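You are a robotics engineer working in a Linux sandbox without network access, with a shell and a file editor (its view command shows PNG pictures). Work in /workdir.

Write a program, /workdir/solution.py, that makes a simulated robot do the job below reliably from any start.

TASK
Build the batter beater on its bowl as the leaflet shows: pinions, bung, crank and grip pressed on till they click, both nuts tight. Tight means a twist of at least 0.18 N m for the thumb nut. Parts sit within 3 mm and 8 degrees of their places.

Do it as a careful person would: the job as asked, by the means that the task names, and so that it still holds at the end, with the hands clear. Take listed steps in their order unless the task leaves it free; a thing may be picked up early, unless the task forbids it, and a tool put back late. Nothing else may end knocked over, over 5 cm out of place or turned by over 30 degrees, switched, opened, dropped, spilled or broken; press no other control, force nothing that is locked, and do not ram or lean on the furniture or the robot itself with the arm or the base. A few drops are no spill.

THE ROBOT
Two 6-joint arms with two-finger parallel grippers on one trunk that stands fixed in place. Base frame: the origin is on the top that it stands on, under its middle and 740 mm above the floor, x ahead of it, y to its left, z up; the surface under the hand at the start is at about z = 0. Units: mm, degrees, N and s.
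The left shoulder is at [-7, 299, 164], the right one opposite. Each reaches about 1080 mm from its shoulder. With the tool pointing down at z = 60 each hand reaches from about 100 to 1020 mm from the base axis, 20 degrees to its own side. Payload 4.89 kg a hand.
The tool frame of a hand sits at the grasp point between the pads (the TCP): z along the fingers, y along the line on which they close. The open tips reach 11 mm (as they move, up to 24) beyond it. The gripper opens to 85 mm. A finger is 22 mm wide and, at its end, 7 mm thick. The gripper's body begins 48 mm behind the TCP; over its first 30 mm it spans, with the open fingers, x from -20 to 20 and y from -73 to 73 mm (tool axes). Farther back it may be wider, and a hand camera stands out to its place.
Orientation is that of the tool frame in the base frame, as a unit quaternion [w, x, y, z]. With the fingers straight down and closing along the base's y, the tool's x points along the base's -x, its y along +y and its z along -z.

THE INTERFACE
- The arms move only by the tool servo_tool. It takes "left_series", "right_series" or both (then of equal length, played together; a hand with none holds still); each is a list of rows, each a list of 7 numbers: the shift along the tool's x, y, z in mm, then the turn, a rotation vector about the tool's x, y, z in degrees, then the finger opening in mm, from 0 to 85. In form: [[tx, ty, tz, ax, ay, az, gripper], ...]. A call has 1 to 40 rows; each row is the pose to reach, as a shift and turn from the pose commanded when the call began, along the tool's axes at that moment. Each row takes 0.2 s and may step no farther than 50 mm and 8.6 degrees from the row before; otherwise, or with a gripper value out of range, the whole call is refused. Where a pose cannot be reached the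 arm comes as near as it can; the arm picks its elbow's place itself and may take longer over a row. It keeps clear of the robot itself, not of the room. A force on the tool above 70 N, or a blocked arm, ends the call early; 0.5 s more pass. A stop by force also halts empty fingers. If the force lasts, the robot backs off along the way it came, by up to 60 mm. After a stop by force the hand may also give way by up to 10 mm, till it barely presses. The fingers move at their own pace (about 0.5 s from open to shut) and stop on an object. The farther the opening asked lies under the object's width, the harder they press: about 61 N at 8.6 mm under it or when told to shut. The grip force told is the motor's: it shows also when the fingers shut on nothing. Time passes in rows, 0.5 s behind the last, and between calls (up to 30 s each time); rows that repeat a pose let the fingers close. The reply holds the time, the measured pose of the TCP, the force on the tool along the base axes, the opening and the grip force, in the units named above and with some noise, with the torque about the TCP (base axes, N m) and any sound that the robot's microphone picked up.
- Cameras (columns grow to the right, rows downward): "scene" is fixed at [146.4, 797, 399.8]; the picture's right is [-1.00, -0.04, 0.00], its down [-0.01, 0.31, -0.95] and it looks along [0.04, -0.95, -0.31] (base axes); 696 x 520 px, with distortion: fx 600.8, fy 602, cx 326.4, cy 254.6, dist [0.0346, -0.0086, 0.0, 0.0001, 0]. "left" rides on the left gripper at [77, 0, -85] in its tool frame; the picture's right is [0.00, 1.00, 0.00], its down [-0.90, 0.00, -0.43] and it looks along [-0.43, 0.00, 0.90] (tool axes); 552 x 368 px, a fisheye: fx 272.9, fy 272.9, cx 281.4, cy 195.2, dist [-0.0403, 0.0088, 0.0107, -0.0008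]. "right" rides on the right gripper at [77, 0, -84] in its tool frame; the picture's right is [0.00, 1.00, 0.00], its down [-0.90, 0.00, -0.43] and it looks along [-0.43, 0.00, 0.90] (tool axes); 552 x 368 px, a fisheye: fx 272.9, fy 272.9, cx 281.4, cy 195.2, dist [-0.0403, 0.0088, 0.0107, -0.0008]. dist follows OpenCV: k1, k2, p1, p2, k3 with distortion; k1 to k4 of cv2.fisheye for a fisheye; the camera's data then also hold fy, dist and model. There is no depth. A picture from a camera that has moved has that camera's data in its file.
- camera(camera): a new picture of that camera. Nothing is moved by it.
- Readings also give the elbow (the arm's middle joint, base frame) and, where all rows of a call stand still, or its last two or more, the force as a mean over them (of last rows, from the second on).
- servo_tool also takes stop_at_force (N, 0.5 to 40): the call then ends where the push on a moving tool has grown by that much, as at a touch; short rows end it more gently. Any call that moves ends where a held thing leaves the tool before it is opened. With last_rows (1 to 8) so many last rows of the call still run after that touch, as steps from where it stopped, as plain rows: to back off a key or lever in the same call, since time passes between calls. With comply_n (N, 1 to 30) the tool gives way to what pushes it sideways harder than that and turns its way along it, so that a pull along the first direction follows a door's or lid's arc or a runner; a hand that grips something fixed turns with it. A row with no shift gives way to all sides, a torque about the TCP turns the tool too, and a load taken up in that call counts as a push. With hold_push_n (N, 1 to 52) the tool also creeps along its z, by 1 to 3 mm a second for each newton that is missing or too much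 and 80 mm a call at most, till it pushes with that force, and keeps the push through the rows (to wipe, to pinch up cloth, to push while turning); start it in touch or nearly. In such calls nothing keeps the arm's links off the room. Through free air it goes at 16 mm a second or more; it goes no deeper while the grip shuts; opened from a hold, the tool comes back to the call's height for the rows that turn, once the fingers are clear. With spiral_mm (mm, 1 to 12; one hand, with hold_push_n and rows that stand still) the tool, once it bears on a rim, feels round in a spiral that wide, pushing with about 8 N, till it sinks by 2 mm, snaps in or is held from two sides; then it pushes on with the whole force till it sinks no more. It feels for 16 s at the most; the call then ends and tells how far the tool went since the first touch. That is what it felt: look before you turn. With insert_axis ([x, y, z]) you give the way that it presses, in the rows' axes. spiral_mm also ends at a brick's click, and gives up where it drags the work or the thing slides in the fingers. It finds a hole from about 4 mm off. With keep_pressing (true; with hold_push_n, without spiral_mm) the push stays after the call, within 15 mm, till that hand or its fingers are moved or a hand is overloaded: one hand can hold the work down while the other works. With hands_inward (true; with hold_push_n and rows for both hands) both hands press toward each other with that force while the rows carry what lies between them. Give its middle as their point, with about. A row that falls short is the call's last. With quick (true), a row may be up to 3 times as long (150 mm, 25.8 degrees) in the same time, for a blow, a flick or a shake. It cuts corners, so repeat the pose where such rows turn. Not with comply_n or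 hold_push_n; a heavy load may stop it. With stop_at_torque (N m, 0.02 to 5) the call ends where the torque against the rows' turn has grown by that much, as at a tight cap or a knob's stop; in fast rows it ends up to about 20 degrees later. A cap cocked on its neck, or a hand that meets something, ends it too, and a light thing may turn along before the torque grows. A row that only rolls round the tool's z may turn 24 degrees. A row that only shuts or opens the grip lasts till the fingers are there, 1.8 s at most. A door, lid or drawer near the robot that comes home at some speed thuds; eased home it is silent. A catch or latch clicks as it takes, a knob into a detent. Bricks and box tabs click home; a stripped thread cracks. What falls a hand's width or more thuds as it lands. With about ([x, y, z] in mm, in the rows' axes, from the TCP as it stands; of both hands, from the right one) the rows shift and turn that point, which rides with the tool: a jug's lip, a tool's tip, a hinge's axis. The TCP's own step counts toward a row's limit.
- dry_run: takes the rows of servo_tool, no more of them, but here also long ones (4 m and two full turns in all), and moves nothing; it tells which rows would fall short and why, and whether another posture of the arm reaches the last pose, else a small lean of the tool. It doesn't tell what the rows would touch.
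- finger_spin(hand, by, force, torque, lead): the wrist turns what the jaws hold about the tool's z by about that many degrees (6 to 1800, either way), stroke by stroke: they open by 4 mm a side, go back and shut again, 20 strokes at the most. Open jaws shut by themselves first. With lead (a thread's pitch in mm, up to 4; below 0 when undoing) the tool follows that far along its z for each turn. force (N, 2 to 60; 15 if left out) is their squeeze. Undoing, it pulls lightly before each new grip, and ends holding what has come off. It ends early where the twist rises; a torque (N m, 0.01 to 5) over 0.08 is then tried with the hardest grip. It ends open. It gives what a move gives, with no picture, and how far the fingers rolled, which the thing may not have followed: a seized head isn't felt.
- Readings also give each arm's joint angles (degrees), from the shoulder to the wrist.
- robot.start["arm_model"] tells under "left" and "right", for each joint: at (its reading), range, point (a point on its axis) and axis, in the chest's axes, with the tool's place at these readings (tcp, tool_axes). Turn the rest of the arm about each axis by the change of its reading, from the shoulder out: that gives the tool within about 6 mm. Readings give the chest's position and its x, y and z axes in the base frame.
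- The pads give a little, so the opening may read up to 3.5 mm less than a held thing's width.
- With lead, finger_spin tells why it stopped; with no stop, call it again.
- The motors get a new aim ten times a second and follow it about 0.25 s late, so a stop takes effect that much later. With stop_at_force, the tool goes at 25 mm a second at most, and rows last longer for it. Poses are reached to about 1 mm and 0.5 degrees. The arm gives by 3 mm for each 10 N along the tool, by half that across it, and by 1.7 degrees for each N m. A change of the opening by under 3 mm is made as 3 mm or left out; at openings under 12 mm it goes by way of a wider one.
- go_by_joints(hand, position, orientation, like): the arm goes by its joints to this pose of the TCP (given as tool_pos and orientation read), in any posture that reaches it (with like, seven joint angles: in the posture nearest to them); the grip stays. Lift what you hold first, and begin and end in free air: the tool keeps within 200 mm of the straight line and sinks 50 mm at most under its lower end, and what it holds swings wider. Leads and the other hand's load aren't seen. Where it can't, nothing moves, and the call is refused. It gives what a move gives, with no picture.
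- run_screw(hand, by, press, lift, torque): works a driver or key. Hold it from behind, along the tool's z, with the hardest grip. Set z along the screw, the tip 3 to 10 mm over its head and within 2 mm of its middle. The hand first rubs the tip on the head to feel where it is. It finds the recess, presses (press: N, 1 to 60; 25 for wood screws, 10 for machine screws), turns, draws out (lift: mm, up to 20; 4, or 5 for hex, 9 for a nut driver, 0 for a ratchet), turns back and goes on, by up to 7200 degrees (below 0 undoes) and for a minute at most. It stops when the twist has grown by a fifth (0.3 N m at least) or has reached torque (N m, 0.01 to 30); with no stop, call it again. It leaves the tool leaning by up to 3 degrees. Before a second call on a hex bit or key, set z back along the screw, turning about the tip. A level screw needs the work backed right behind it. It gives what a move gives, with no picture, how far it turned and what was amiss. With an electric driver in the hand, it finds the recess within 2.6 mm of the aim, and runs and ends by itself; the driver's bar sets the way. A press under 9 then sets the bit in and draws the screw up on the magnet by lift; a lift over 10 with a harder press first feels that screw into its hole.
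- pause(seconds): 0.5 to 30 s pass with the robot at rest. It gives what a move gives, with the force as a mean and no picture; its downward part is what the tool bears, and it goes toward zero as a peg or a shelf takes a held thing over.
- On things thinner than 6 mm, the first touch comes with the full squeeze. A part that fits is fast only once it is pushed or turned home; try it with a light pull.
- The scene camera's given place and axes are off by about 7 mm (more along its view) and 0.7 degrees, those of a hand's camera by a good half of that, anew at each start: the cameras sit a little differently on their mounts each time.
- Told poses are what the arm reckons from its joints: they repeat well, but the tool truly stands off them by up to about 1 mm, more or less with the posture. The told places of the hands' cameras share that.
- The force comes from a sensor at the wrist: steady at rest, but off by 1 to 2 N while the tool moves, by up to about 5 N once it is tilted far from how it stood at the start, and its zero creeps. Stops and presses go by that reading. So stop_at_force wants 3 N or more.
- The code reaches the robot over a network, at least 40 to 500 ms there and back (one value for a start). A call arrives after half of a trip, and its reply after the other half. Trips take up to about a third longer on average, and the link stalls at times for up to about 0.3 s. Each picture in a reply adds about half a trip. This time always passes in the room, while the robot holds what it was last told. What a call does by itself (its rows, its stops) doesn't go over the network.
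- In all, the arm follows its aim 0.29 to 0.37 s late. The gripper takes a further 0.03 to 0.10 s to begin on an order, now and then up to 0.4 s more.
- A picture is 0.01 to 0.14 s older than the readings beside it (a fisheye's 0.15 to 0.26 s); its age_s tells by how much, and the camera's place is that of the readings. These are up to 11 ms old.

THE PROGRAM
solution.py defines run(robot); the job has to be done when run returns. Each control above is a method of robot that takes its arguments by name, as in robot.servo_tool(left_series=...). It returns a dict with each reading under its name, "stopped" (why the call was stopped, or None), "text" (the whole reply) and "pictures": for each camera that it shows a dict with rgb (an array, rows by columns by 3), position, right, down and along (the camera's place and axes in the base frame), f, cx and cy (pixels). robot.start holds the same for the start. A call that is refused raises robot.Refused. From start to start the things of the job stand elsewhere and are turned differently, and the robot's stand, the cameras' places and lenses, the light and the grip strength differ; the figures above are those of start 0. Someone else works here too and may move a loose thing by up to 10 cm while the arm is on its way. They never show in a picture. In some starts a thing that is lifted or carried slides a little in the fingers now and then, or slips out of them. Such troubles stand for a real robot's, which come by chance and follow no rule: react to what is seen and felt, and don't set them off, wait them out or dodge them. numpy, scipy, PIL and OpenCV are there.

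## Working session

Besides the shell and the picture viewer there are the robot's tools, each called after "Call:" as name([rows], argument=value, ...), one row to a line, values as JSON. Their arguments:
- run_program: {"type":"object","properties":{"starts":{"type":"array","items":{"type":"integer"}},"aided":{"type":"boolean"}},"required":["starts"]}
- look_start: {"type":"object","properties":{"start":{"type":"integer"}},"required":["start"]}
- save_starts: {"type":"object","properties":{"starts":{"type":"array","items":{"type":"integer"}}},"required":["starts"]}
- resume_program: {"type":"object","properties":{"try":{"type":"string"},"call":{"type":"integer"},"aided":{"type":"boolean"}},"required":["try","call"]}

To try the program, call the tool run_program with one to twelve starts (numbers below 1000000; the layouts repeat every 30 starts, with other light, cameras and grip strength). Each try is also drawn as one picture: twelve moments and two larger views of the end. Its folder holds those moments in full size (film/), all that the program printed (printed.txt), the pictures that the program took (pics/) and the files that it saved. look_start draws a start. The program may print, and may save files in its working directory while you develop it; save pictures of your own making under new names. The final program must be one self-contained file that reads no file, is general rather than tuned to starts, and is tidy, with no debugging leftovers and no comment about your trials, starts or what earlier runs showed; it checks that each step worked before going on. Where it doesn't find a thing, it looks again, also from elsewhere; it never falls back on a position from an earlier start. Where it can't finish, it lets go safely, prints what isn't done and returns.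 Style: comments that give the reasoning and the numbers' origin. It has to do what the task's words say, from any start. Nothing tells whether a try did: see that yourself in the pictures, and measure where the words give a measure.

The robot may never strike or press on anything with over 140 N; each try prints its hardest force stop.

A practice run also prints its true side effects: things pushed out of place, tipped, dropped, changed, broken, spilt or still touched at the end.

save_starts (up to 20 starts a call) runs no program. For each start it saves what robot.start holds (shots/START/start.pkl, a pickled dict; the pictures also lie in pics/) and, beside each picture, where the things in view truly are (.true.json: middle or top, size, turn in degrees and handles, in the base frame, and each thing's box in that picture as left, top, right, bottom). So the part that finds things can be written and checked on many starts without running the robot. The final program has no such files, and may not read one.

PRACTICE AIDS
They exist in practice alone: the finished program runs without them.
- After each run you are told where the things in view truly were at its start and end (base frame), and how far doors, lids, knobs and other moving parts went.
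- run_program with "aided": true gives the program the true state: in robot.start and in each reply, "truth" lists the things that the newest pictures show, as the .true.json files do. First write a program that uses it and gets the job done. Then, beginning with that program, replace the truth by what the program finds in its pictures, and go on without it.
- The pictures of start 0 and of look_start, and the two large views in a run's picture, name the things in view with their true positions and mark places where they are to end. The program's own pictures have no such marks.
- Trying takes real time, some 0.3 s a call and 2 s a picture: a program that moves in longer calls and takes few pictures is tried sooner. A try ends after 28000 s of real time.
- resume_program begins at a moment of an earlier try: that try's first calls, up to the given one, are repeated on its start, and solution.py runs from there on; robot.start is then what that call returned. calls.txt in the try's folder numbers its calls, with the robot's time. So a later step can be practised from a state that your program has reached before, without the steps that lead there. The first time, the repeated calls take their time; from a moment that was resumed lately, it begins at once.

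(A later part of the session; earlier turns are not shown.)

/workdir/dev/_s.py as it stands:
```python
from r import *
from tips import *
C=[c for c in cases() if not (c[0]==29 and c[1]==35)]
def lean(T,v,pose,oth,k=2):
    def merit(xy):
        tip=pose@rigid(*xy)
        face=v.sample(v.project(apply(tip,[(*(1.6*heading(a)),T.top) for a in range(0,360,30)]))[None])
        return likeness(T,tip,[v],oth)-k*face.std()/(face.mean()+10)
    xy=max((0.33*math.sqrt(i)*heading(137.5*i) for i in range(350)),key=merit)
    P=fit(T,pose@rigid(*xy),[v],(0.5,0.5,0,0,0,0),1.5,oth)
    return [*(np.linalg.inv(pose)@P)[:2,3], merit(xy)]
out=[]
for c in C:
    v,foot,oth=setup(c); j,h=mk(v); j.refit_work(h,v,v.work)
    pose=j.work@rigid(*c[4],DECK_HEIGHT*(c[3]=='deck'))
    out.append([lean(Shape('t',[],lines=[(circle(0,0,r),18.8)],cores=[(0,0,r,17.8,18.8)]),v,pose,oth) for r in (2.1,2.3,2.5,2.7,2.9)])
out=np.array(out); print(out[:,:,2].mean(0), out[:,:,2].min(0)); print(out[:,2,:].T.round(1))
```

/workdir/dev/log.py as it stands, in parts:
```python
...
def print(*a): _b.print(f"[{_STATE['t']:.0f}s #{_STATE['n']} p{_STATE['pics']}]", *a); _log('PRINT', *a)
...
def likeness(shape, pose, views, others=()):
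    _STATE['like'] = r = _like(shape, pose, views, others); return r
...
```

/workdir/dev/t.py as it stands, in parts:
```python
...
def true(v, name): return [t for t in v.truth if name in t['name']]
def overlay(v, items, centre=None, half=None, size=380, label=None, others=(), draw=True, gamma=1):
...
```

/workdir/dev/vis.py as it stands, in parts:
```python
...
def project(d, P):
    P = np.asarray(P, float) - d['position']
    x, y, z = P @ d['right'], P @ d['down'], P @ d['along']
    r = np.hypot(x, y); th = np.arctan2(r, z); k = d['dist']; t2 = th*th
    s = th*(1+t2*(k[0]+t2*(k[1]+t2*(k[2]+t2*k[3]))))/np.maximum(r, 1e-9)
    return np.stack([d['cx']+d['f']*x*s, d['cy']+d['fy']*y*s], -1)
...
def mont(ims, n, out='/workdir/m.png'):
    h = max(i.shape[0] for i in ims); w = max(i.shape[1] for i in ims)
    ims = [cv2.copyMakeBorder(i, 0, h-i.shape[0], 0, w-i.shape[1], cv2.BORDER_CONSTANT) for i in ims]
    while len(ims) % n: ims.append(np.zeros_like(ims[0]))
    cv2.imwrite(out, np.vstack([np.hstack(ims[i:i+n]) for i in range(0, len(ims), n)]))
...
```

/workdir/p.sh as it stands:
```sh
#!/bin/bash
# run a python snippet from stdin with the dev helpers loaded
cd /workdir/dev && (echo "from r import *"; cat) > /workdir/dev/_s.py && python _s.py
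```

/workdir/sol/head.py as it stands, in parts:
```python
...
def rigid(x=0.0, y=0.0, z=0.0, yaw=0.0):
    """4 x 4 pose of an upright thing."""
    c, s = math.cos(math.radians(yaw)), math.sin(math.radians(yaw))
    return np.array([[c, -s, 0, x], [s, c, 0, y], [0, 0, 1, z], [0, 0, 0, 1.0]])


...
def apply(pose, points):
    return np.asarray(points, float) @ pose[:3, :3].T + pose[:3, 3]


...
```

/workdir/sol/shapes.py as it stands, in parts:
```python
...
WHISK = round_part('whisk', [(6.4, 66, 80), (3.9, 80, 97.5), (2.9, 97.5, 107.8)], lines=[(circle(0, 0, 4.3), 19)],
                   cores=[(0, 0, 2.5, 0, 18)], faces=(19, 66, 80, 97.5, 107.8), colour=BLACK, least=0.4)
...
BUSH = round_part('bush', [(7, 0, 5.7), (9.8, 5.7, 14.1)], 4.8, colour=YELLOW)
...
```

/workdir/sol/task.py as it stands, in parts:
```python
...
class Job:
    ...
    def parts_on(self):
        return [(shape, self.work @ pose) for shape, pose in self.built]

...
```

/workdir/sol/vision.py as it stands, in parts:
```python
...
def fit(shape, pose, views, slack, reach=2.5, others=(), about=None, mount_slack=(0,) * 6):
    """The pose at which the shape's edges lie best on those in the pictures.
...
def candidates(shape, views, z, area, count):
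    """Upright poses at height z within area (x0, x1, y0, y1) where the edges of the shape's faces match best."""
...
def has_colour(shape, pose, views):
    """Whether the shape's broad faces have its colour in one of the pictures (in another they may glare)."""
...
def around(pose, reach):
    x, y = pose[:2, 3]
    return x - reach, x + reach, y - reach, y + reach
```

Call:
run_program(starts=[32,33,35,36,37,38,40,41], aided=true)

```text
start 32: the program ran to its end; ended at 1004 s after 561 calls; force stops 0; side effects: none; picture: runs/031_start32/film.png
truly, at the start (base frame, mm): whisking bowl middle [153.0, -21.0, 44.0], turned -86.0 degrees; wire whisk head middle [195.0, 256.0, 64.0], turned -92.0 degrees; wire whisk head middle [192.0, 166.0, 64.0], turned -92.0 degrees; gear deck middle [53.0, 215.0, 39.0], turned -92.0 degrees; beater bush middle [4.0, -162.0, 17.0], turned -91.0 degrees; bridge post middle [120.0, -164.0, 24.0], turned -91.0 degrees; beater bush middle [3.0, -228.0, 17.0], turned -91.0 degrees; bridge post middle [119.0, -230.0, 24.0], turned -91.0 degrees; gear washer middle [118.0, -296.0, 15.0], turned -91.0 degrees; drive gear middle [187.0, -169.0, 38.0], turned -91.0 degrees; gear bridge middle [263.0, 210.0, 15.0], turned -2.0 degrees; small pinion middle [62.0, -163.0, 15.0], turned -91.0 degrees; thumb nut middle [2.0, -294.0, 17.0], turned -91.0 degrees; small pinion middle [61.0, -229.0, 15.0], turned -91.0 degrees; thumb nut middle [60.0, -295.0, 17.0], turned -91.0 degrees; beater crank middle [257.0, -207.0, 22.0], turned -91.0 degrees
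truly, at the end (base frame, mm): whisking bowl middle [169.0, -24.0, 44.0], turned -84.0 degrees; gear deck middle [169.0, -23.0, 109.0], turned -82.0 degrees; drive gear middle [169.0, -24.0, 130.0], turned -82.0 degrees; gear bridge middle [169.0, -23.0, 124.0], turned -82.0 degrees; small pinion middle [165.0, 10.0, 107.0], turned -85.0 degrees; thumb nut middle [124.0, -30.0, 136.0], turned -103.0 degrees; small pinion middle [174.0, -57.0, 107.0], turned -82.0 degrees; thumb nut middle [215.0, -17.0, 136.0], turned -104.0 degrees; beater crank middle [173.0, -48.0, 157.0], turned -81.0 degrees; crank grip middle [177.0, -72.0, 171.0], turned -85.0 degrees; filler bung middle [134.0, -62.0, 96.0], turned -84.0 degrees; parts board middle [128.0, -230.0, 5.0], turned -91.0 degrees; batter beater leaflet middle [443.0, -290.0, 133.0], turned -96.0 degrees; parts board middle [131.0, 203.0, 11.0], turned -92.0 degrees
[585s #347 p96] Trying again: the fingers met something on their way to the thumb nut.
[600s #357 p100] Trying again: the fingers met something on their way to the thumb nut.
[615s #370 p104] Trying again: the fingers met something on their way to the thumb nut.
[779s #452 p113] Trying again: the fingers met something on their way to the thumb nut.
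[1003s #561 p132] The batter beater is built.

start 33: the program ran to its end; ended at 176 s after 80 calls; force stops 0; side effects: none; picture: runs/031_start33/film.png
truly, at the start (base frame, mm): whisking bowl middle [162.0, -17.0, 44.0], turned -108.0 degrees; wire whisk head middle [196.0, 257.0, 64.0], turned -93.0 degrees; wire whisk head middle [192.0, 167.0, 64.0], turned -93.0 degrees; gear deck middle [54.0, 218.0, 39.0], turned -93.0 degrees; beater bush middle [5.0, -164.0, 17.0], turned -90.0 degrees; bridge post middle [121.0, -164.0, 24.0], turned -90.0 degrees; beater bush middle [5.0, -230.0, 17.0], turned -90.0 degrees; bridge post middle [121.0, -230.0, 24.0], turned -90.0 degrees; gear washer middle [121.0, -296.0, 15.0], turned -90.0 degrees; drive gear middle [188.0, -168.0, 38.0], turned -90.0 degrees; gear bridge middle [264.0, 208.0, 15.0], turned -3.0 degrees; small pinion middle [63.0, -164.0, 15.0], turned -90.0 degrees; thumb nut middle [5.0, -296.0, 17.0], turned -90.0 degrees; small pinion middle [63.0, -230.0, 15.0], turned -90.0 degrees; thumb nut middle [63.0, -296.0, 17.0], turned -90.0 degrees; beater crank middle [258.0, -204.0, 22.0], turned -90.0 degrees
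truly, at the end (base frame, mm): whisking bowl middle [162.0, -17.0, 44.0], turned -108.0 degrees; wire whisk head middle [150.0, -48.0, 59.0], turned -111.0 degrees; wire whisk head middle [172.0, 15.0, 59.0], turned -113.0 degrees; gear deck middle [54.0, 218.0, 39.0], turned -93.0 degrees; beater bush middle [5.0, -164.0, 17.0], turned -90.0 degrees; bridge post middle [121.0, -164.0, 24.0], turned -90.0 degrees; beater bush middle [5.0, -230.0, 17.0], turned -90.0 degrees; bridge post middle [121.0, -230.0, 24.0], turned -90.0 degrees; gear washer middle [121.0, -296.0, 15.0], turned -90.0 degrees; drive gear middle [188.0, -168.0, 38.0], turned -90.0 degrees; gear bridge middle [264.0, 208.0, 15.0], turned -3.0 degrees; small pinion middle [63.0, -164.0, 15.0], turned -90.0 degrees; thumb nut middle [5.0, -296.0, 17.0], turned -90.0 degrees; small pinion middle [63.0, -230.0, 15.0], turned -90.0 degrees; thumb nut middle [63.0, -296.0, 17.0], turned -90.0 degrees; beater crank middle [258.0, -204.0, 22.0], turned -90.0 degrees
[132s #62 p22] Trying again: the whisk was not seen on its seat.
[175s #80 p31] Stopped: no whisk was found. Not done: whisk, deck, bush, bush, bung, washer, drive gear, pinion, pinion, post, post, bridge, thumb nut, thumb nut, crank, grip

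start 35: the program ran to its end; ended at 1079 s after 513 calls; force stops 0; side effects: none; picture: runs/031_start35/film.png
truly, at the start (base frame, mm): whisking bowl middle [179.0, 1.0, 44.0], turned -97.0 degrees; wire whisk head middle [194.0, 262.0, 64.0], turned -89.0 degrees; wire whisk head middle [195.0, 172.0, 64.0], turned -89.0 degrees; gear deck middle [54.0, 215.0, 39.0], turned -89.0 degrees; beater bush middle [5.0, -164.0, 17.0], turned -90.0 degrees; bridge post middle [121.0, -164.0, 24.0], turned -90.0 degrees; beater bush middle [5.0, -230.0, 17.0], turned -90.0 degrees; bridge post middle [121.0, -230.0, 24.0], turned -90.0 degrees; gear washer middle [121.0, -296.0, 15.0], turned -90.0 degrees; drive gear middle [188.0, -168.0, 38.0], turned -90.0 degrees; gear bridge middle [264.0, 218.0, 15.0], turned 1.0 degrees; small pinion middle [63.0, -164.0, 15.0], turned -90.0 degrees; thumb nut middle [5.0, -296.0, 17.0], turned -90.0 degrees; small pinion middle [63.0, -230.0, 15.0], turned -90.0 degrees; thumb nut middle [63.0, -296.0, 17.0], turned -90.0 degrees; beater crank middle [258.0, -204.0, 22.0], turned -90.0 degrees
truly, at the end (base frame, mm): whisking bowl middle [183.0, 2.0, 44.0], turned -100.0 degrees; wire whisk head middle [189.0, 36.0, 59.0], turned -104.0 degrees; wire whisk head middle [178.0, -31.0, 59.0], turned -101.0 degrees; gear deck middle [183.0, 3.0, 109.0], turned -98.0 degrees; beater bush middle [188.0, 36.0, 95.0], turned -9.0 degrees; bridge post middle [229.0, -4.0, 106.0], turned 170.0 degrees; bridge post middle [138.0, 10.0, 106.0], turned 166.0 degrees; gear washer middle [184.0, 3.0, 98.0], turned -131.0 degrees; drive gear middle [183.0, 2.0, 130.0], turned -95.0 degrees; gear bridge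 middle [183.0, 3.0, 124.0], turned -99.0 degrees; small pinion middle [188.0, 36.0, 107.0], turned -102.0 degrees; thumb nut middle [138.0, 9.0, 136.0], turned -119.0 degrees; small pinion middle [178.0, -31.0, 107.0], turned -101.0 degrees; thumb nut middle [229.0, -4.0, 136.0], turned -120.0 degrees; beater crank middle [180.0, -22.0, 157.0], turned -97.0 degrees; crank grip middle [177.0, -47.0, 170.0], turned -98.0 degrees
[543s #273 p80] Trying again: the post slipped out.
[1079s #513 p120] The batter beater is built.

start 36: the program ran to its end; ended at 1062 s after 567 calls; force stops 0; side effects: none; picture: runs/031_start36/film.png
truly, at the start (base frame, mm): whisking bowl middle [173.0, -4.0, 44.0], turned -91.0 degrees; wire whisk head middle [192.0, 245.0, 64.0], turned -90.0 degrees; wire whisk head middle [192.0, 155.0, 64.0], turned -90.0 degrees; gear deck middle [52.0, 200.0, 39.0], turned -90.0 degrees; beater bush middle [5.0, -164.0, 17.0], turned -90.0 degrees; bridge post middle [121.0, -164.0, 24.0], turned -90.0 degrees; beater bush middle [5.0, -230.0, 17.0], turned -90.0 degrees; bridge post middle [121.0, -230.0, 24.0], turned -90.0 degrees; gear washer middle [121.0, -296.0, 15.0], turned -90.0 degrees; drive gear middle [188.0, -168.0, 38.0], turned -90.0 degrees; gear bridge middle [262.0, 200.0, 15.0], turned 0.0 degrees; small pinion middle [63.0, -164.0, 15.0], turned -90.0 degrees; thumb nut middle [5.0, -296.0, 17.0], turned -90.0 degrees; small pinion middle [63.0, -230.0, 15.0], turned -90.0 degrees; thumb nut middle [63.0, -296.0, 17.0], turned -90.0 degrees; beater crank middle [258.0, -204.0, 22.0], turned -90.0 degrees
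truly, at the end (base frame, mm): whisking bowl middle [175.0, -10.0, 44.0], turned -96.0 degrees; wire whisk head middle [171.0, -43.0, 59.0], turned -100.0 degrees; wire whisk head middle [178.0, 25.0, 59.0], turned -96.0 degrees; gear deck middle [175.0, -9.0, 109.0], turned -95.0 degrees; beater bush middle [177.0, 25.0, 95.0], turned -4.0 degrees; bridge post middle [129.0, -5.0, 106.0], turned 174.0 degrees; beater bush middle [172.0, -43.0, 95.0], turned -93.0 degrees; bridge post middle [221.0, -12.0, 106.0], turned 175.0 degrees; drive gear middle [175.0, -9.0, 130.0], turned -95.0 degrees; gear bridge middle [175.0, -9.0, 124.0], turned -95.0 degrees; small pinion middle [178.0, 25.0, 107.0], turned -98.0 degrees; thumb nut middle [221.0, -13.0, 136.0], turned -116.0 degrees; small pinion middle [172.0, -43.0, 107.0], turned -96.0 degrees; thumb nut middle [129.0, -5.0, 136.0], turned -116.0 degrees; beater crank middle [305.0, -117.0, 10.0], turned -13.0 degrees; crank grip middle [185.0, -238.0, 27.0], turned -90.0 degrees
[254s #140 p44] Trying again: the bush was no longer there.
[272s #149 p48] Trying again: the bush was no longer there.
[452s #264 p68] Trying again: the drive gear slipped out.
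[1036s #549 p119] Trying again: the crank slipped out.
[1062s #567 p128] Stopped: no crank was found. Not done: crank, grip

start 37: the program ran to its end; ended at 1023 s after 526 calls; force stops 0; side effects: none; picture: runs/031_start37/film.png
truly, at the start (base frame, mm): whisking bowl middle [168.0, -28.0, 44.0], turned -90.0 degrees; wire whisk head middle [192.0, 245.0, 64.0], turned -90.0 degrees; wire whisk head middle [192.0, 155.0, 64.0], turned -90.0 degrees; gear deck middle [52.0, 200.0, 39.0], turned -90.0 degrees; beater bush middle [5.0, -164.0, 17.0], turned -90.0 degrees; bridge post middle [121.0, -164.0, 24.0], turned -90.0 degrees; beater bush middle [5.0, -230.0, 17.0], turned -90.0 degrees; bridge post middle [121.0, -230.0, 24.0], turned -90.0 degrees; gear washer middle [121.0, -296.0, 15.0], turned -90.0 degrees; drive gear middle [188.0, -168.0, 38.0], turned -90.0 degrees; gear bridge middle [262.0, 200.0, 15.0], turned 0.0 degrees; small pinion middle [63.0, -164.0, 15.0], turned -90.0 degrees; thumb nut middle [5.0, -296.0, 17.0], turned -90.0 degrees; small pinion middle [63.0, -230.0, 15.0], turned -90.0 degrees; thumb nut middle [63.0, -296.0, 17.0], turned -90.0 degrees; beater crank middle [258.0, -204.0, 22.0], turned -90.0 degrees
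truly, at the end (base frame, mm): whisking bowl middle [172.0, -28.0, 44.0], turned -92.0 degrees; wire whisk head middle [173.0, 6.0, 59.0], turned -91.0 degrees; gear deck middle [172.0, -28.0, 109.0], turned -89.0 degrees; bridge post middle [126.0, -28.0, 106.0], turned -179.0 degrees; beater bush middle [172.0, 6.0, 95.0], turned -87.0 degrees; bridge post middle [218.0, -27.0, 106.0], turned -178.0 degrees; drive gear middle [172.0, -28.0, 130.0], turned -89.0 degrees; gear bridge middle [172.0, -27.0, 124.0], turned -89.0 degrees; small pinion middle [172.0, 6.0, 107.0], turned -92.0 degrees; thumb nut middle [218.0, -27.0, 136.0], turned -110.0 degrees; small pinion middle [172.0, -62.0, 107.0], turned -90.0 degrees; thumb nut middle [126.0, -28.0, 136.0], turned -124.0 degrees; beater crank middle [172.0, -53.0, 157.0], turned -89.0 degrees; crank grip middle [173.0, -77.0, 171.0], turned -88.0 degrees; filler bung middle [132.0, -61.0, 96.0], turned -89.0 degrees; parts board middle [130.0, -230.0, 5.0], turned -90.0 degrees
[1023s #526 p115] The batter beater is built.

start 38: the program ran to its end; ended at 905 s after 519 calls; force stops 0; side effects: none; picture: runs/031_start38/film.png
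truly, at the start (base frame, mm): whisking bowl middle [144.0, -17.0, 44.0], turned -87.0 degrees; wire whisk head middle [192.0, 245.0, 64.0], turned -90.0 degrees; wire whisk head middle [192.0, 155.0, 64.0], turned -90.0 degrees; gear deck middle [52.0, 200.0, 39.0], turned -90.0 degrees; beater bush middle [5.0, -164.0, 17.0], turned -90.0 degrees; bridge post middle [121.0, -164.0, 24.0], turned -90.0 degrees; beater bush middle [5.0, -230.0, 17.0], turned -90.0 degrees; bridge post middle [121.0, -230.0, 24.0], turned -90.0 degrees; gear washer middle [121.0, -296.0, 15.0], turned -90.0 degrees; drive gear middle [188.0, -168.0, 38.0], turned -90.0 degrees; gear bridge middle [262.0, 200.0, 15.0], turned 0.0 degrees; thumb nut middle [5.0, -296.0, 17.0], turned -90.0 degrees; small pinion middle [63.0, -230.0, 15.0], turned -90.0 degrees; thumb nut middle [63.0, -296.0, 17.0], turned -90.0 degrees; beater crank middle [258.0, -204.0, 22.0], turned -90.0 degrees; crank grip middle [185.0, -238.0, 27.0], turned -90.0 degrees
truly, at the end (base frame, mm): whisking bowl middle [171.0, -15.0, 44.0], turned -89.0 degrees; gear deck middle [172.0, -15.0, 109.0], turned -87.0 degrees; bridge post middle [126.0, -17.0, 106.0], turned -177.0 degrees; drive gear middle [172.0, -15.0, 130.0], turned -87.0 degrees; gear bridge middle [171.0, -14.0, 124.0], turned -87.0 degrees; small pinion middle [170.0, 19.0, 107.0], turned -88.0 degrees; thumb nut middle [217.0, -12.0, 136.0], turned -110.0 degrees; small pinion middle [173.0, -49.0, 107.0], turned -88.0 degrees; thumb nut middle [126.0, -17.0, 136.0], turned -106.0 degrees; beater crank middle [173.0, -39.0, 157.0], turned -86.0 degrees; crank grip middle [175.0, -63.0, 171.0], turned -87.0 degrees; filler bung middle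 [133.0, -50.0, 96.0], turned -87.0 degrees; parts board middle [130.0, -230.0, 5.0], turned -90.0 degrees; parts board middle [130.0, 190.0, 11.0], turned -90.0 degrees; batter beater leaflet middle [437.0, -323.0, 133.0], turned -83.0 degrees
[905s #519 p116] The batter beater is built.

start 40: the program ran to its end; ended at 907 s after 503 calls; force stops 0; side effects: none; picture: runs/031_start40/film.png
truly, at the start (base frame, mm): whisking bowl middle [167.0, -33.0, 44.0], turned -89.0 degrees; wire whisk head middle [194.0, 231.0, 64.0], turned -91.0 degrees; wire whisk head middle [193.0, 141.0, 64.0], turned -91.0 degrees; gear deck middle [53.0, 188.0, 39.0], turned -91.0 degrees; beater bush middle [5.0, -164.0, 17.0], turned -90.0 degrees; bridge post middle [121.0, -164.0, 24.0], turned -90.0 degrees; beater bush middle [5.0, -230.0, 17.0], turned -90.0 degrees; bridge post middle [121.0, -230.0, 24.0], turned -90.0 degrees; gear washer middle [121.0, -296.0, 15.0], turned -90.0 degrees; drive gear middle [188.0, -168.0, 38.0], turned -90.0 degrees; gear bridge middle [263.0, 186.0, 15.0], turned -1.0 degrees; small pinion middle [63.0, -164.0, 15.0], turned -90.0 degrees; thumb nut middle [5.0, -296.0, 17.0], turned -90.0 degrees; small pinion middle [63.0, -230.0, 15.0], turned -90.0 degrees; thumb nut middle [63.0, -296.0, 17.0], turned -90.0 degrees; beater crank middle [258.0, -204.0, 22.0], turned -90.0 degrees
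truly, at the end (base frame, mm): whisking bowl middle [170.0, -33.0, 44.0], turned -89.0 degrees; gear deck middle [170.0, -32.0, 109.0], turned -87.0 degrees; drive gear middle [170.0, -33.0, 130.0], turned -87.0 degrees; gear bridge middle [169.0, -32.0, 124.0], turned -87.0 degrees; small pinion middle [168.0, 2.0, 107.0], turned -88.0 degrees; thumb nut middle [216.0, -30.0, 136.0], turned -108.0 degrees; small pinion middle [171.0, -66.0, 107.0], turned -87.0 degrees; thumb nut middle [124.0, -34.0, 136.0], turned -107.0 degrees; beater crank middle [171.0, -58.0, 157.0], turned -86.0 degrees; crank grip middle [173.0, -82.0, 170.0], turned -88.0 degrees; filler bung middle [131.0, -67.0, 96.0], turned -87.0 degrees; parts board middle [130.0, -230.0, 5.0], turned -90.0 degrees; parts board middle [131.0, 177.0, 11.0], turned -91.0 degrees; batter beater leaflet middle [464.0, -265.0, 133.0], turned -101.0 degrees
[906s #503 p115] The batter beater is built.

start 41: the program ran to its end; ended at 1056 s after 606 calls; force stops 0; side effects: none; picture: runs/031_start41/film.png
truly, at the start (base frame, mm): whisking bowl middle [139.0, -16.0, 44.0], turned -92.0 degrees; wire whisk head middle [193.0, 244.0, 64.0], turned -91.0 degrees; wire whisk head middle [191.0, 154.0, 64.0], turned -91.0 degrees; gear deck middle [52.0, 201.0, 39.0], turned -91.0 degrees; beater bush middle [5.0, -164.0, 17.0], turned -90.0 degrees; bridge post middle [121.0, -164.0, 24.0], turned -90.0 degrees; beater bush middle [5.0, -230.0, 17.0], turned -90.0 degrees; bridge post middle [121.0, -230.0, 24.0], turned -90.0 degrees; gear washer middle [121.0, -296.0, 15.0], turned -90.0 degrees; drive gear middle [188.0, -168.0, 38.0], turned -90.0 degrees; gear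 bridge middle [262.0, 198.0, 15.0], turned -1.0 degrees; small pinion middle [63.0, -164.0, 15.0], turned -90.0 degrees; thumb nut middle [5.0, -296.0, 17.0], turned -90.0 degrees; small pinion middle [63.0, -230.0, 15.0], turned -90.0 degrees; thumb nut middle [63.0, -296.0, 17.0], turned -90.0 degrees; beater crank middle [258.0, -204.0, 22.0], turned -90.0 degrees
truly, at the end (base frame, mm): whisking bowl middle [169.0, -16.0, 44.0], turned -98.0 degrees; wire whisk head middle [164.0, -50.0, 59.0], turned -96.0 degrees; wire whisk head middle [173.0, 18.0, 59.0], turned -100.0 degrees; gear deck middle [169.0, -15.0, 109.0], turned -98.0 degrees; beater bush middle [164.0, -49.0, 95.0], turned -6.0 degrees; bridge post middle [123.0, -9.0, 106.0], turned 171.0 degrees; beater bush middle [173.0, 18.0, 95.0], turned -103.0 degrees; bridge post middle [214.0, -22.0, 106.0], turned 171.0 degrees; gear washer middle [169.0, -16.0, 98.0], turned -134.0 degrees; drive gear middle [169.0, -16.0, 130.0], turned -99.0 degrees; gear bridge middle [168.0, -15.0, 124.0], turned -98.0 degrees; small pinion middle [173.0, 18.0, 107.0], turned -97.0 degrees; thumb nut middle [214.0, -22.0, 136.0], turned -135.0 degrees; small pinion middle [164.0, -49.0, 107.0], turned -94.0 degrees; thumb nut middle [123.0, -9.0, 136.0], turned -120.0 degrees; beater crank middle [166.0, -40.0, 157.0], turned -97.0 degrees
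[593s #376 p83] Trying again: the post did not go on.
[1056s #606 p120] The batter beater is built.
```

```bash
cd /workdir; python dev/sum.py 31; grep -h calibrated runs/031_start*/log.txt | cut -c14-60 | paste - - 
```

```text
031_start32 grip 54 | whisk:1 | whisk:1 | deck:2 | bush:3 | bush:2 p | bung:2 snap45 | washer:4 | gear:2 | pinion:1 slid[0.0, -3.0]x-1 snap35 | pinion:1 snap35 | post:3 | post:1 | bridge:1 | nut:0 SHORT !the fingers met something on their way to the thumb nut. | nut:0 SHORT !the fingers met something on their way to the thumb nut. | nut:0 SHORT !the fingers met something on their way to the thumb nut. | nut:1 13x0.31 p | nut:0 SHORT !the fingers met something on their way to the thumb nut. | nut:1 13x0.3 p | crank:1 snap35 | grip:1 snap20
031_start33 grip 55 | whisk:1 | whisk:1 !the whisk was not seen on its seat. | whisk:0 !Stopped: no whisk was found. Not done: whisk, deck, bush, bu
031_start35 grip 65 | whisk:1 | whisk:1 | deck:2 | bush:3 p | bush:2 | bung:1 snap20 | washer:1 | gear:1 | pinion:1 snap35 | pinion:1 snap20 | post:1 | post:0 thud !the post slipped out. | post:1 | bridge:1 | nut:7 13x0.28 p | nut:1 13x0.33 p | crank:1 snap20 | grip:1 snap20
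031_start36 grip 62 | whisk:1 | whisk:1 | deck:2 | bush:4 p | bush:0 !the bush was no longer there. | bush:0 !the bush was no longer there. | bush:3 | bung:15 snap35 | washer:2 | gear:0 !the drive gear slipped out. | gear:1 | pinion:1 snap35 | pinion:1 snap20 | post:1 | post:6 | bridge:1 | nut:2 13x0.3 p | nut:1 13x0.31 p | crank:0 !the crank slipped out. | crank:0 !Stopped: no crank was found. Not done: crank, grip
031_start37 grip 56 | whisk:1 | whisk:2 | deck:2 | bush:2 | bush:2 p | bung:4 snap45 | washer:2 | gear:1 | pinion:1 snap35 | pinion:5 snap35 | post:1 | post:1 | bridge:1 | nut:1 13x0.32 p | nut:4 14x0.29 p | crank:2 snap20 | grip:1 snap20
031_start38 grip 46 | whisk:1 | whisk:1 | deck:2 | bush:2 p | bush:3 | bung:7 snap35 | washer:1 | gear:1 | pinion:1 snap35 | pinion:1 snap20 | post:1 | post:1 | bridge:2 | nut:2 13x0.3 p | nut:1 13x0.31 p | crank:1 snap35 | grip:2 snap20
031_start40 grip 55 | whisk:1 | whisk:1 | deck:2 | bush:2 p | bush:2 | bung:2 snap35 | washer:4 | gear:1 | pinion:1 snap35 | pinion:1 snap35 | post:1 | post:2 | bridge:1 | nut:2 13x0.29 p | nut:1 13x0.3 p | crank:1 snap20 | grip:1 snap35
031_start41 grip 51 | whisk:1 | whisk:1 | deck:2 | bush:2 | bush:2 p | bung:7 snap45 | washer:2 | gear:1 | pinion:7 snap20 | pinion:2 snap20 | post:4 | post:16 slid[-4.0, -5.0]x-3 !the post did not go on. | post:2 | bridge:1 | nut:2 13x0.29 p | nut:1 13x0.32 p | crank:1 snap20 | grip:1 snap20
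[-0.26, 7.6, 1.4, -0.16, 0.28, -0.02] deck [53.	[-6.42, 3.76, 1.14, 0.43, -0.35, -0.05] deck [1
[2.09, -0.33, -5.23, 0.06, 0.48, 0.06] deck [54	[-3.14, 6.56, 1.77, -0.15, -0.06, 0.15] deck [5
[7.01, -0.4, 3.27, -0.01, 0.28, 0.37] deck [179	[-5.04, 2.2, 6.0, 0.03, 0.19, -0.2] deck [53.22
[0.55, -1.79, 7.82, -0.22, 0.15, 0.03] deck [17	[0.33, 4.03, 1.2, 0.08, -0.14, -0.01] deck [51.
[0.19, -0.85, -3.49, 0.53, 0.28, -0.43] deck [1	[-0.17, 2.15, -9.45, 0.01, 0.2, 0.1] deck [51.8
[-2.89, 0.52, 5.71, 0.13, 0.03, 0.24] deck [166	[-0.5, 0.26, -3.78, -0.56, -0.09, -0.22] deck [
[-1.4, -3.49, 5.63, -0.29, 0.62, -0.39] deck [1	[-0.21, 1.76, 5.29, -0.0, 0.08, -0.03] deck [51
[-0.77, 0.49, -6.98, -0.14, 0.24, -0.27] deck [	
```

```bash
cd /workdir && cat > dev/lg.sh <<'E'
#!/bin/bash
# lg.sh run start pattern before after
grep -B$4 -A$5 -e "$3" /workdir/runs/$(printf %03d $1)_start$2/log.txt | grep -v '^  dry every' | sed -e "s/'stop_at_force'/saf/; s/'hold_push_n'/hp/; s/'stop_at_torque'/sat/; s/err \[[^]]*\] //; s/{'stopped in row[^:]*: 'force'}//; s/ Mz [-0-9.]*//; s/, / /g" | cut -c1-${6:-150}
E
chmod +x dev/lg.sh; dev/lg.sh 31 35 'slipped out' 3 12; echo; dev/lg.sh 31 36 'slipped out' 3 0 230; ./p.sh <<'E'
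for s,n,name in ((35,82,'post'),(36,70,'drive gear'),(36,119,'crank'),(36,123,'crank')):
    v=rv(31,s,n); print(s,n,[(t['name'],t['centre'],t['yaw'],t['tilt'],t['size']) for t in true(v,name)])
E
```

```text
  l 541s #272 [121.7 -230.4 68.9 -89.8 0.1 0.2] F [-0.2 -0.2 -0.5] gap 15.2 64.4   
-- approach
  l 543s #273 [122.7 -222.2 215.9 -93.4 -0.1 -0.1] F [-0.8 -0.9 -0.6] gap 0.0 50.2  {'heard': 'thud' 'stopped in row 5': 'the held thing left the tool
PRINT Trying again: the post slipped out.
==== post (-46 0) t=543 #273
-- take
  l 545s #274 [184.6 -250.5 214.6 -90.0 -0.2 0.0] F [-0.8 -0.4 -0.1] gap 60.1 0.0 {'opening': 60}  
  pic p080 #275
  l 547s #276 [129.9 -305.3 215.3 -89.8 -0.1 -0.2] F [0.5 -0.1 -0.3] gap 60.1 0.1 {'opening': 60}  
  pic p081 #277
  l 550s #278 [84.8 -250.5 215.0 -89.8 -0.0 -0.3] F [-0.1 -0.4 -0.6] gap 60.1 0.1 {'opening': 60}  
  pic p082 #279
* survey thumb nut [5.5 -295.9 10.0] 0 0.86 | thumb nut [63.5 -295.9 10.0] 0 0.85 | post [123.3 -230.5 10.0] 0 0.84 | crank [259.6 -179.8 10.0] -1 0.7
* grasp [-90.  -0.]
  l 558s #281 [122.7 -230.9 114.4 -89.8 0.1 -0.2] F [-0.6 -0.5 -0.5] gap 31.9 0.0 {'opening': 31.3}  

  l 451s #263 [189.2 -168.7 78.9 -89.8 -0.2 0.0] F [0.2 0.1 -1.0] gap 12.0 60.4   
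-- approach
  l 452s #264 [189.2 -168.5 195.9 -89.8 -0.2 0.0] F [0.3 -0.4 -0.7] gap 0.0 49.1  {'stopped in row 4': 'the held thing left the tool; the commanded pose is now the measured one'} STOP
PRINT Trying again: the drive gear slipped out.
--
  l 1034s #548 [258.2 -179.9 63.2 -89.2 0.1 -0.1] F [-0.1 -0.2 -0.7] gap 19.3 60.7   
-- approach
  l 1036s #549 [225.6 -112.8 209.5 -90.6 0.5 0.0] F [0.1 -0.5 0.0] gap 0.0 44.6  {'stopped in row 7': 'the held thing left the tool; the commanded pose is now the measured one'} STOP
PRINT Trying again: the crank slipped out.
35 82 [('bridge post', [225.0, -7.0, 107.0], 172.0, 0, [16.0, 15.0, 27.0]), ('bridge post', [123.0, -231.0, 24.0], -90.0, 0, [16.0, 15.0, 27.0])]
36 70 [('drive gear', [194.0, -174.0, 38.0], -98.0, 0, [48.0, 47.0, 56.0])]
36 119 [('beater crank', [305.0, -117.0, 10.0], -13.0, 90, [68.0, 20.0, 24.0])]
36 123 [('beater crank', [305.0, -117.0, 10.0], -13.0, 90, [68.0, 20.0, 24.0])]
```

```bash
cd /workdir && dev/lg.sh 31 33 'not seen on' 6 0; echo; dev/lg.sh 31 36 'no longer' 5 0 | grep -v survey; echo; dev/lg.sh 31 32 'met something' 4 0 260 | head -5; grep -c 'dry left' runs/031_start32/log.txt;  ./p.sh <<'E'
ims=[]
v=rv(31,33,21); j,h=mk(v); P=v.work@rigid(0,-34,4.5)
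oth=j.parts_on()[:1]; F=fit(WHISK,P,[v],(0.5,0.5,1.5,3,3,0),5,oth)
print('whisk',six(np.linalg.inv(P)@F),likeness(WHISK,F,[v],oth),likeness(WHISK,P,[v],oth),[(t['centre'],t['tilt']) for t in true(v,'whisk head')])
ims.append(overlay(v,[(WHISK,F)],size=400,gamma=.8,half=75,centre=v.project(apply(P,[0,0,60]))))
for run,s,n in ((31,36,43),(29,31,41)):
    v=rv(run,s,n); t=min(true(v,'bush'),key=lambda t:np.hypot(*(np.array(t['centre'][:2])-v.tool[:2,3]))); P=rigid(*t['centre'][:2],10)
    print(s,t['centre'],v.tool[:3,3],[(six(p)[:3],round(float(likeness(BUSH,fit(BUSH,p,[v],(1.5,1.5,0,0,0,0),3.5),[v])),2),has_colour(BUSH,p,[v])) for p in candidates(BUSH,[v],10,around(P,5),3)])
    ims.append(overlay(v,[(BUSH,P)],size=400,gamma=.8,half=40,centre=v.project(apply(P,[0,0,10]))))
mont(ims,3)
E
```

```text
  r 128s #59 [151.5 -49.4 96.2 72.3 0.2 -0.5] F [0.0 0.0 0.7] gap 12.9 54.8 {saf: 4}  STOP
* inserted whisk height 4.3 seat 4.5
  r 130s #60 [151.3 -49.4 111.3 72.3 0.2 -0.5] F [-0.6 0.2 -0.6] gap 21.2 0.1   
  r 132s #61 [159.3 -25.8 176.7 72.3 -0.3 0.1] F [-0.4 -0.4 -0.2] gap 21.2 0.1   
  pic p021 #62
* work True [162.24 -16.87 -0.05 -0.04 0.07 -17.71] like 0.64 [([162.0 -17.0 44.0] -108.0 0)]
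PRINT Trying again: the whisk was not seen on its seat.

-- take
* grasp [-90.  -0.]
  l 254s #139 [4.8 -229.9 112.0 -90.2 0.1 0.2] F [-0.8 -0.2 1.1] gap 35.6 0.0 {'opening': 35}  
  pic p043 #140
PRINT Trying again: the bush was no longer there.
--
* grasp [-90.  -0.]
  l 272s #148 [5.1 -230.7 111.6 -90.1 0.1 -0.2] F [-0.6 0.1 1.0] gap 35.6 0.0 {'opening': 35}  
  pic p047 #149
PRINT Trying again: the bush was no longer there.

* grasp [-58.5  -0. ]
  l 583s #345 [0.8 -294.1 107.9 -58.4 -0.4 -0.1] F [-0.5 0.3 0.7] gap 41.2 0.1 {'opening': 41.2}  
  pic p095 #346
  l 585s #347 [1.8 -294.1 100.8 -58.4 -0.4 -0.1] F [-0.4 0.2 0.1] gap 41.2 0.0 {saf: 5} {'left hand out of': 'row 4 (row 4: the arm would meet the other arm; short by 8.0 mm and 0.0 degrees)'} 
PRINT Trying again: the fingers met something on their way to the thumb nut.
33
whisk [ 0.11 -0.04 -0.17 -0.08 -1.17  0.  ] 0.20231214 -0.040806133 [([150.0, -48.0, 59.0], 3), ([172.0, 15.0, 59.0], 0)]
36 [5.0, -230.0, 17.0] [   4.8 -229.9  112. ] [(array([   5., -230.,   10.]), 0.49, True), (array([   6., -227.,   10.]), 0.31, True), (array([   6., -233.,   10.]), 0.49, True)]
31 [5.0, -230.0, 17.0] [   5.7 -229.2  112.1] [(array([   5., -229.,   10.]), 0.43, True), (array([   6., -226.,   10.]), 0.28, True), (array([   5., -234.,   10.]), 0.19, True)]
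```

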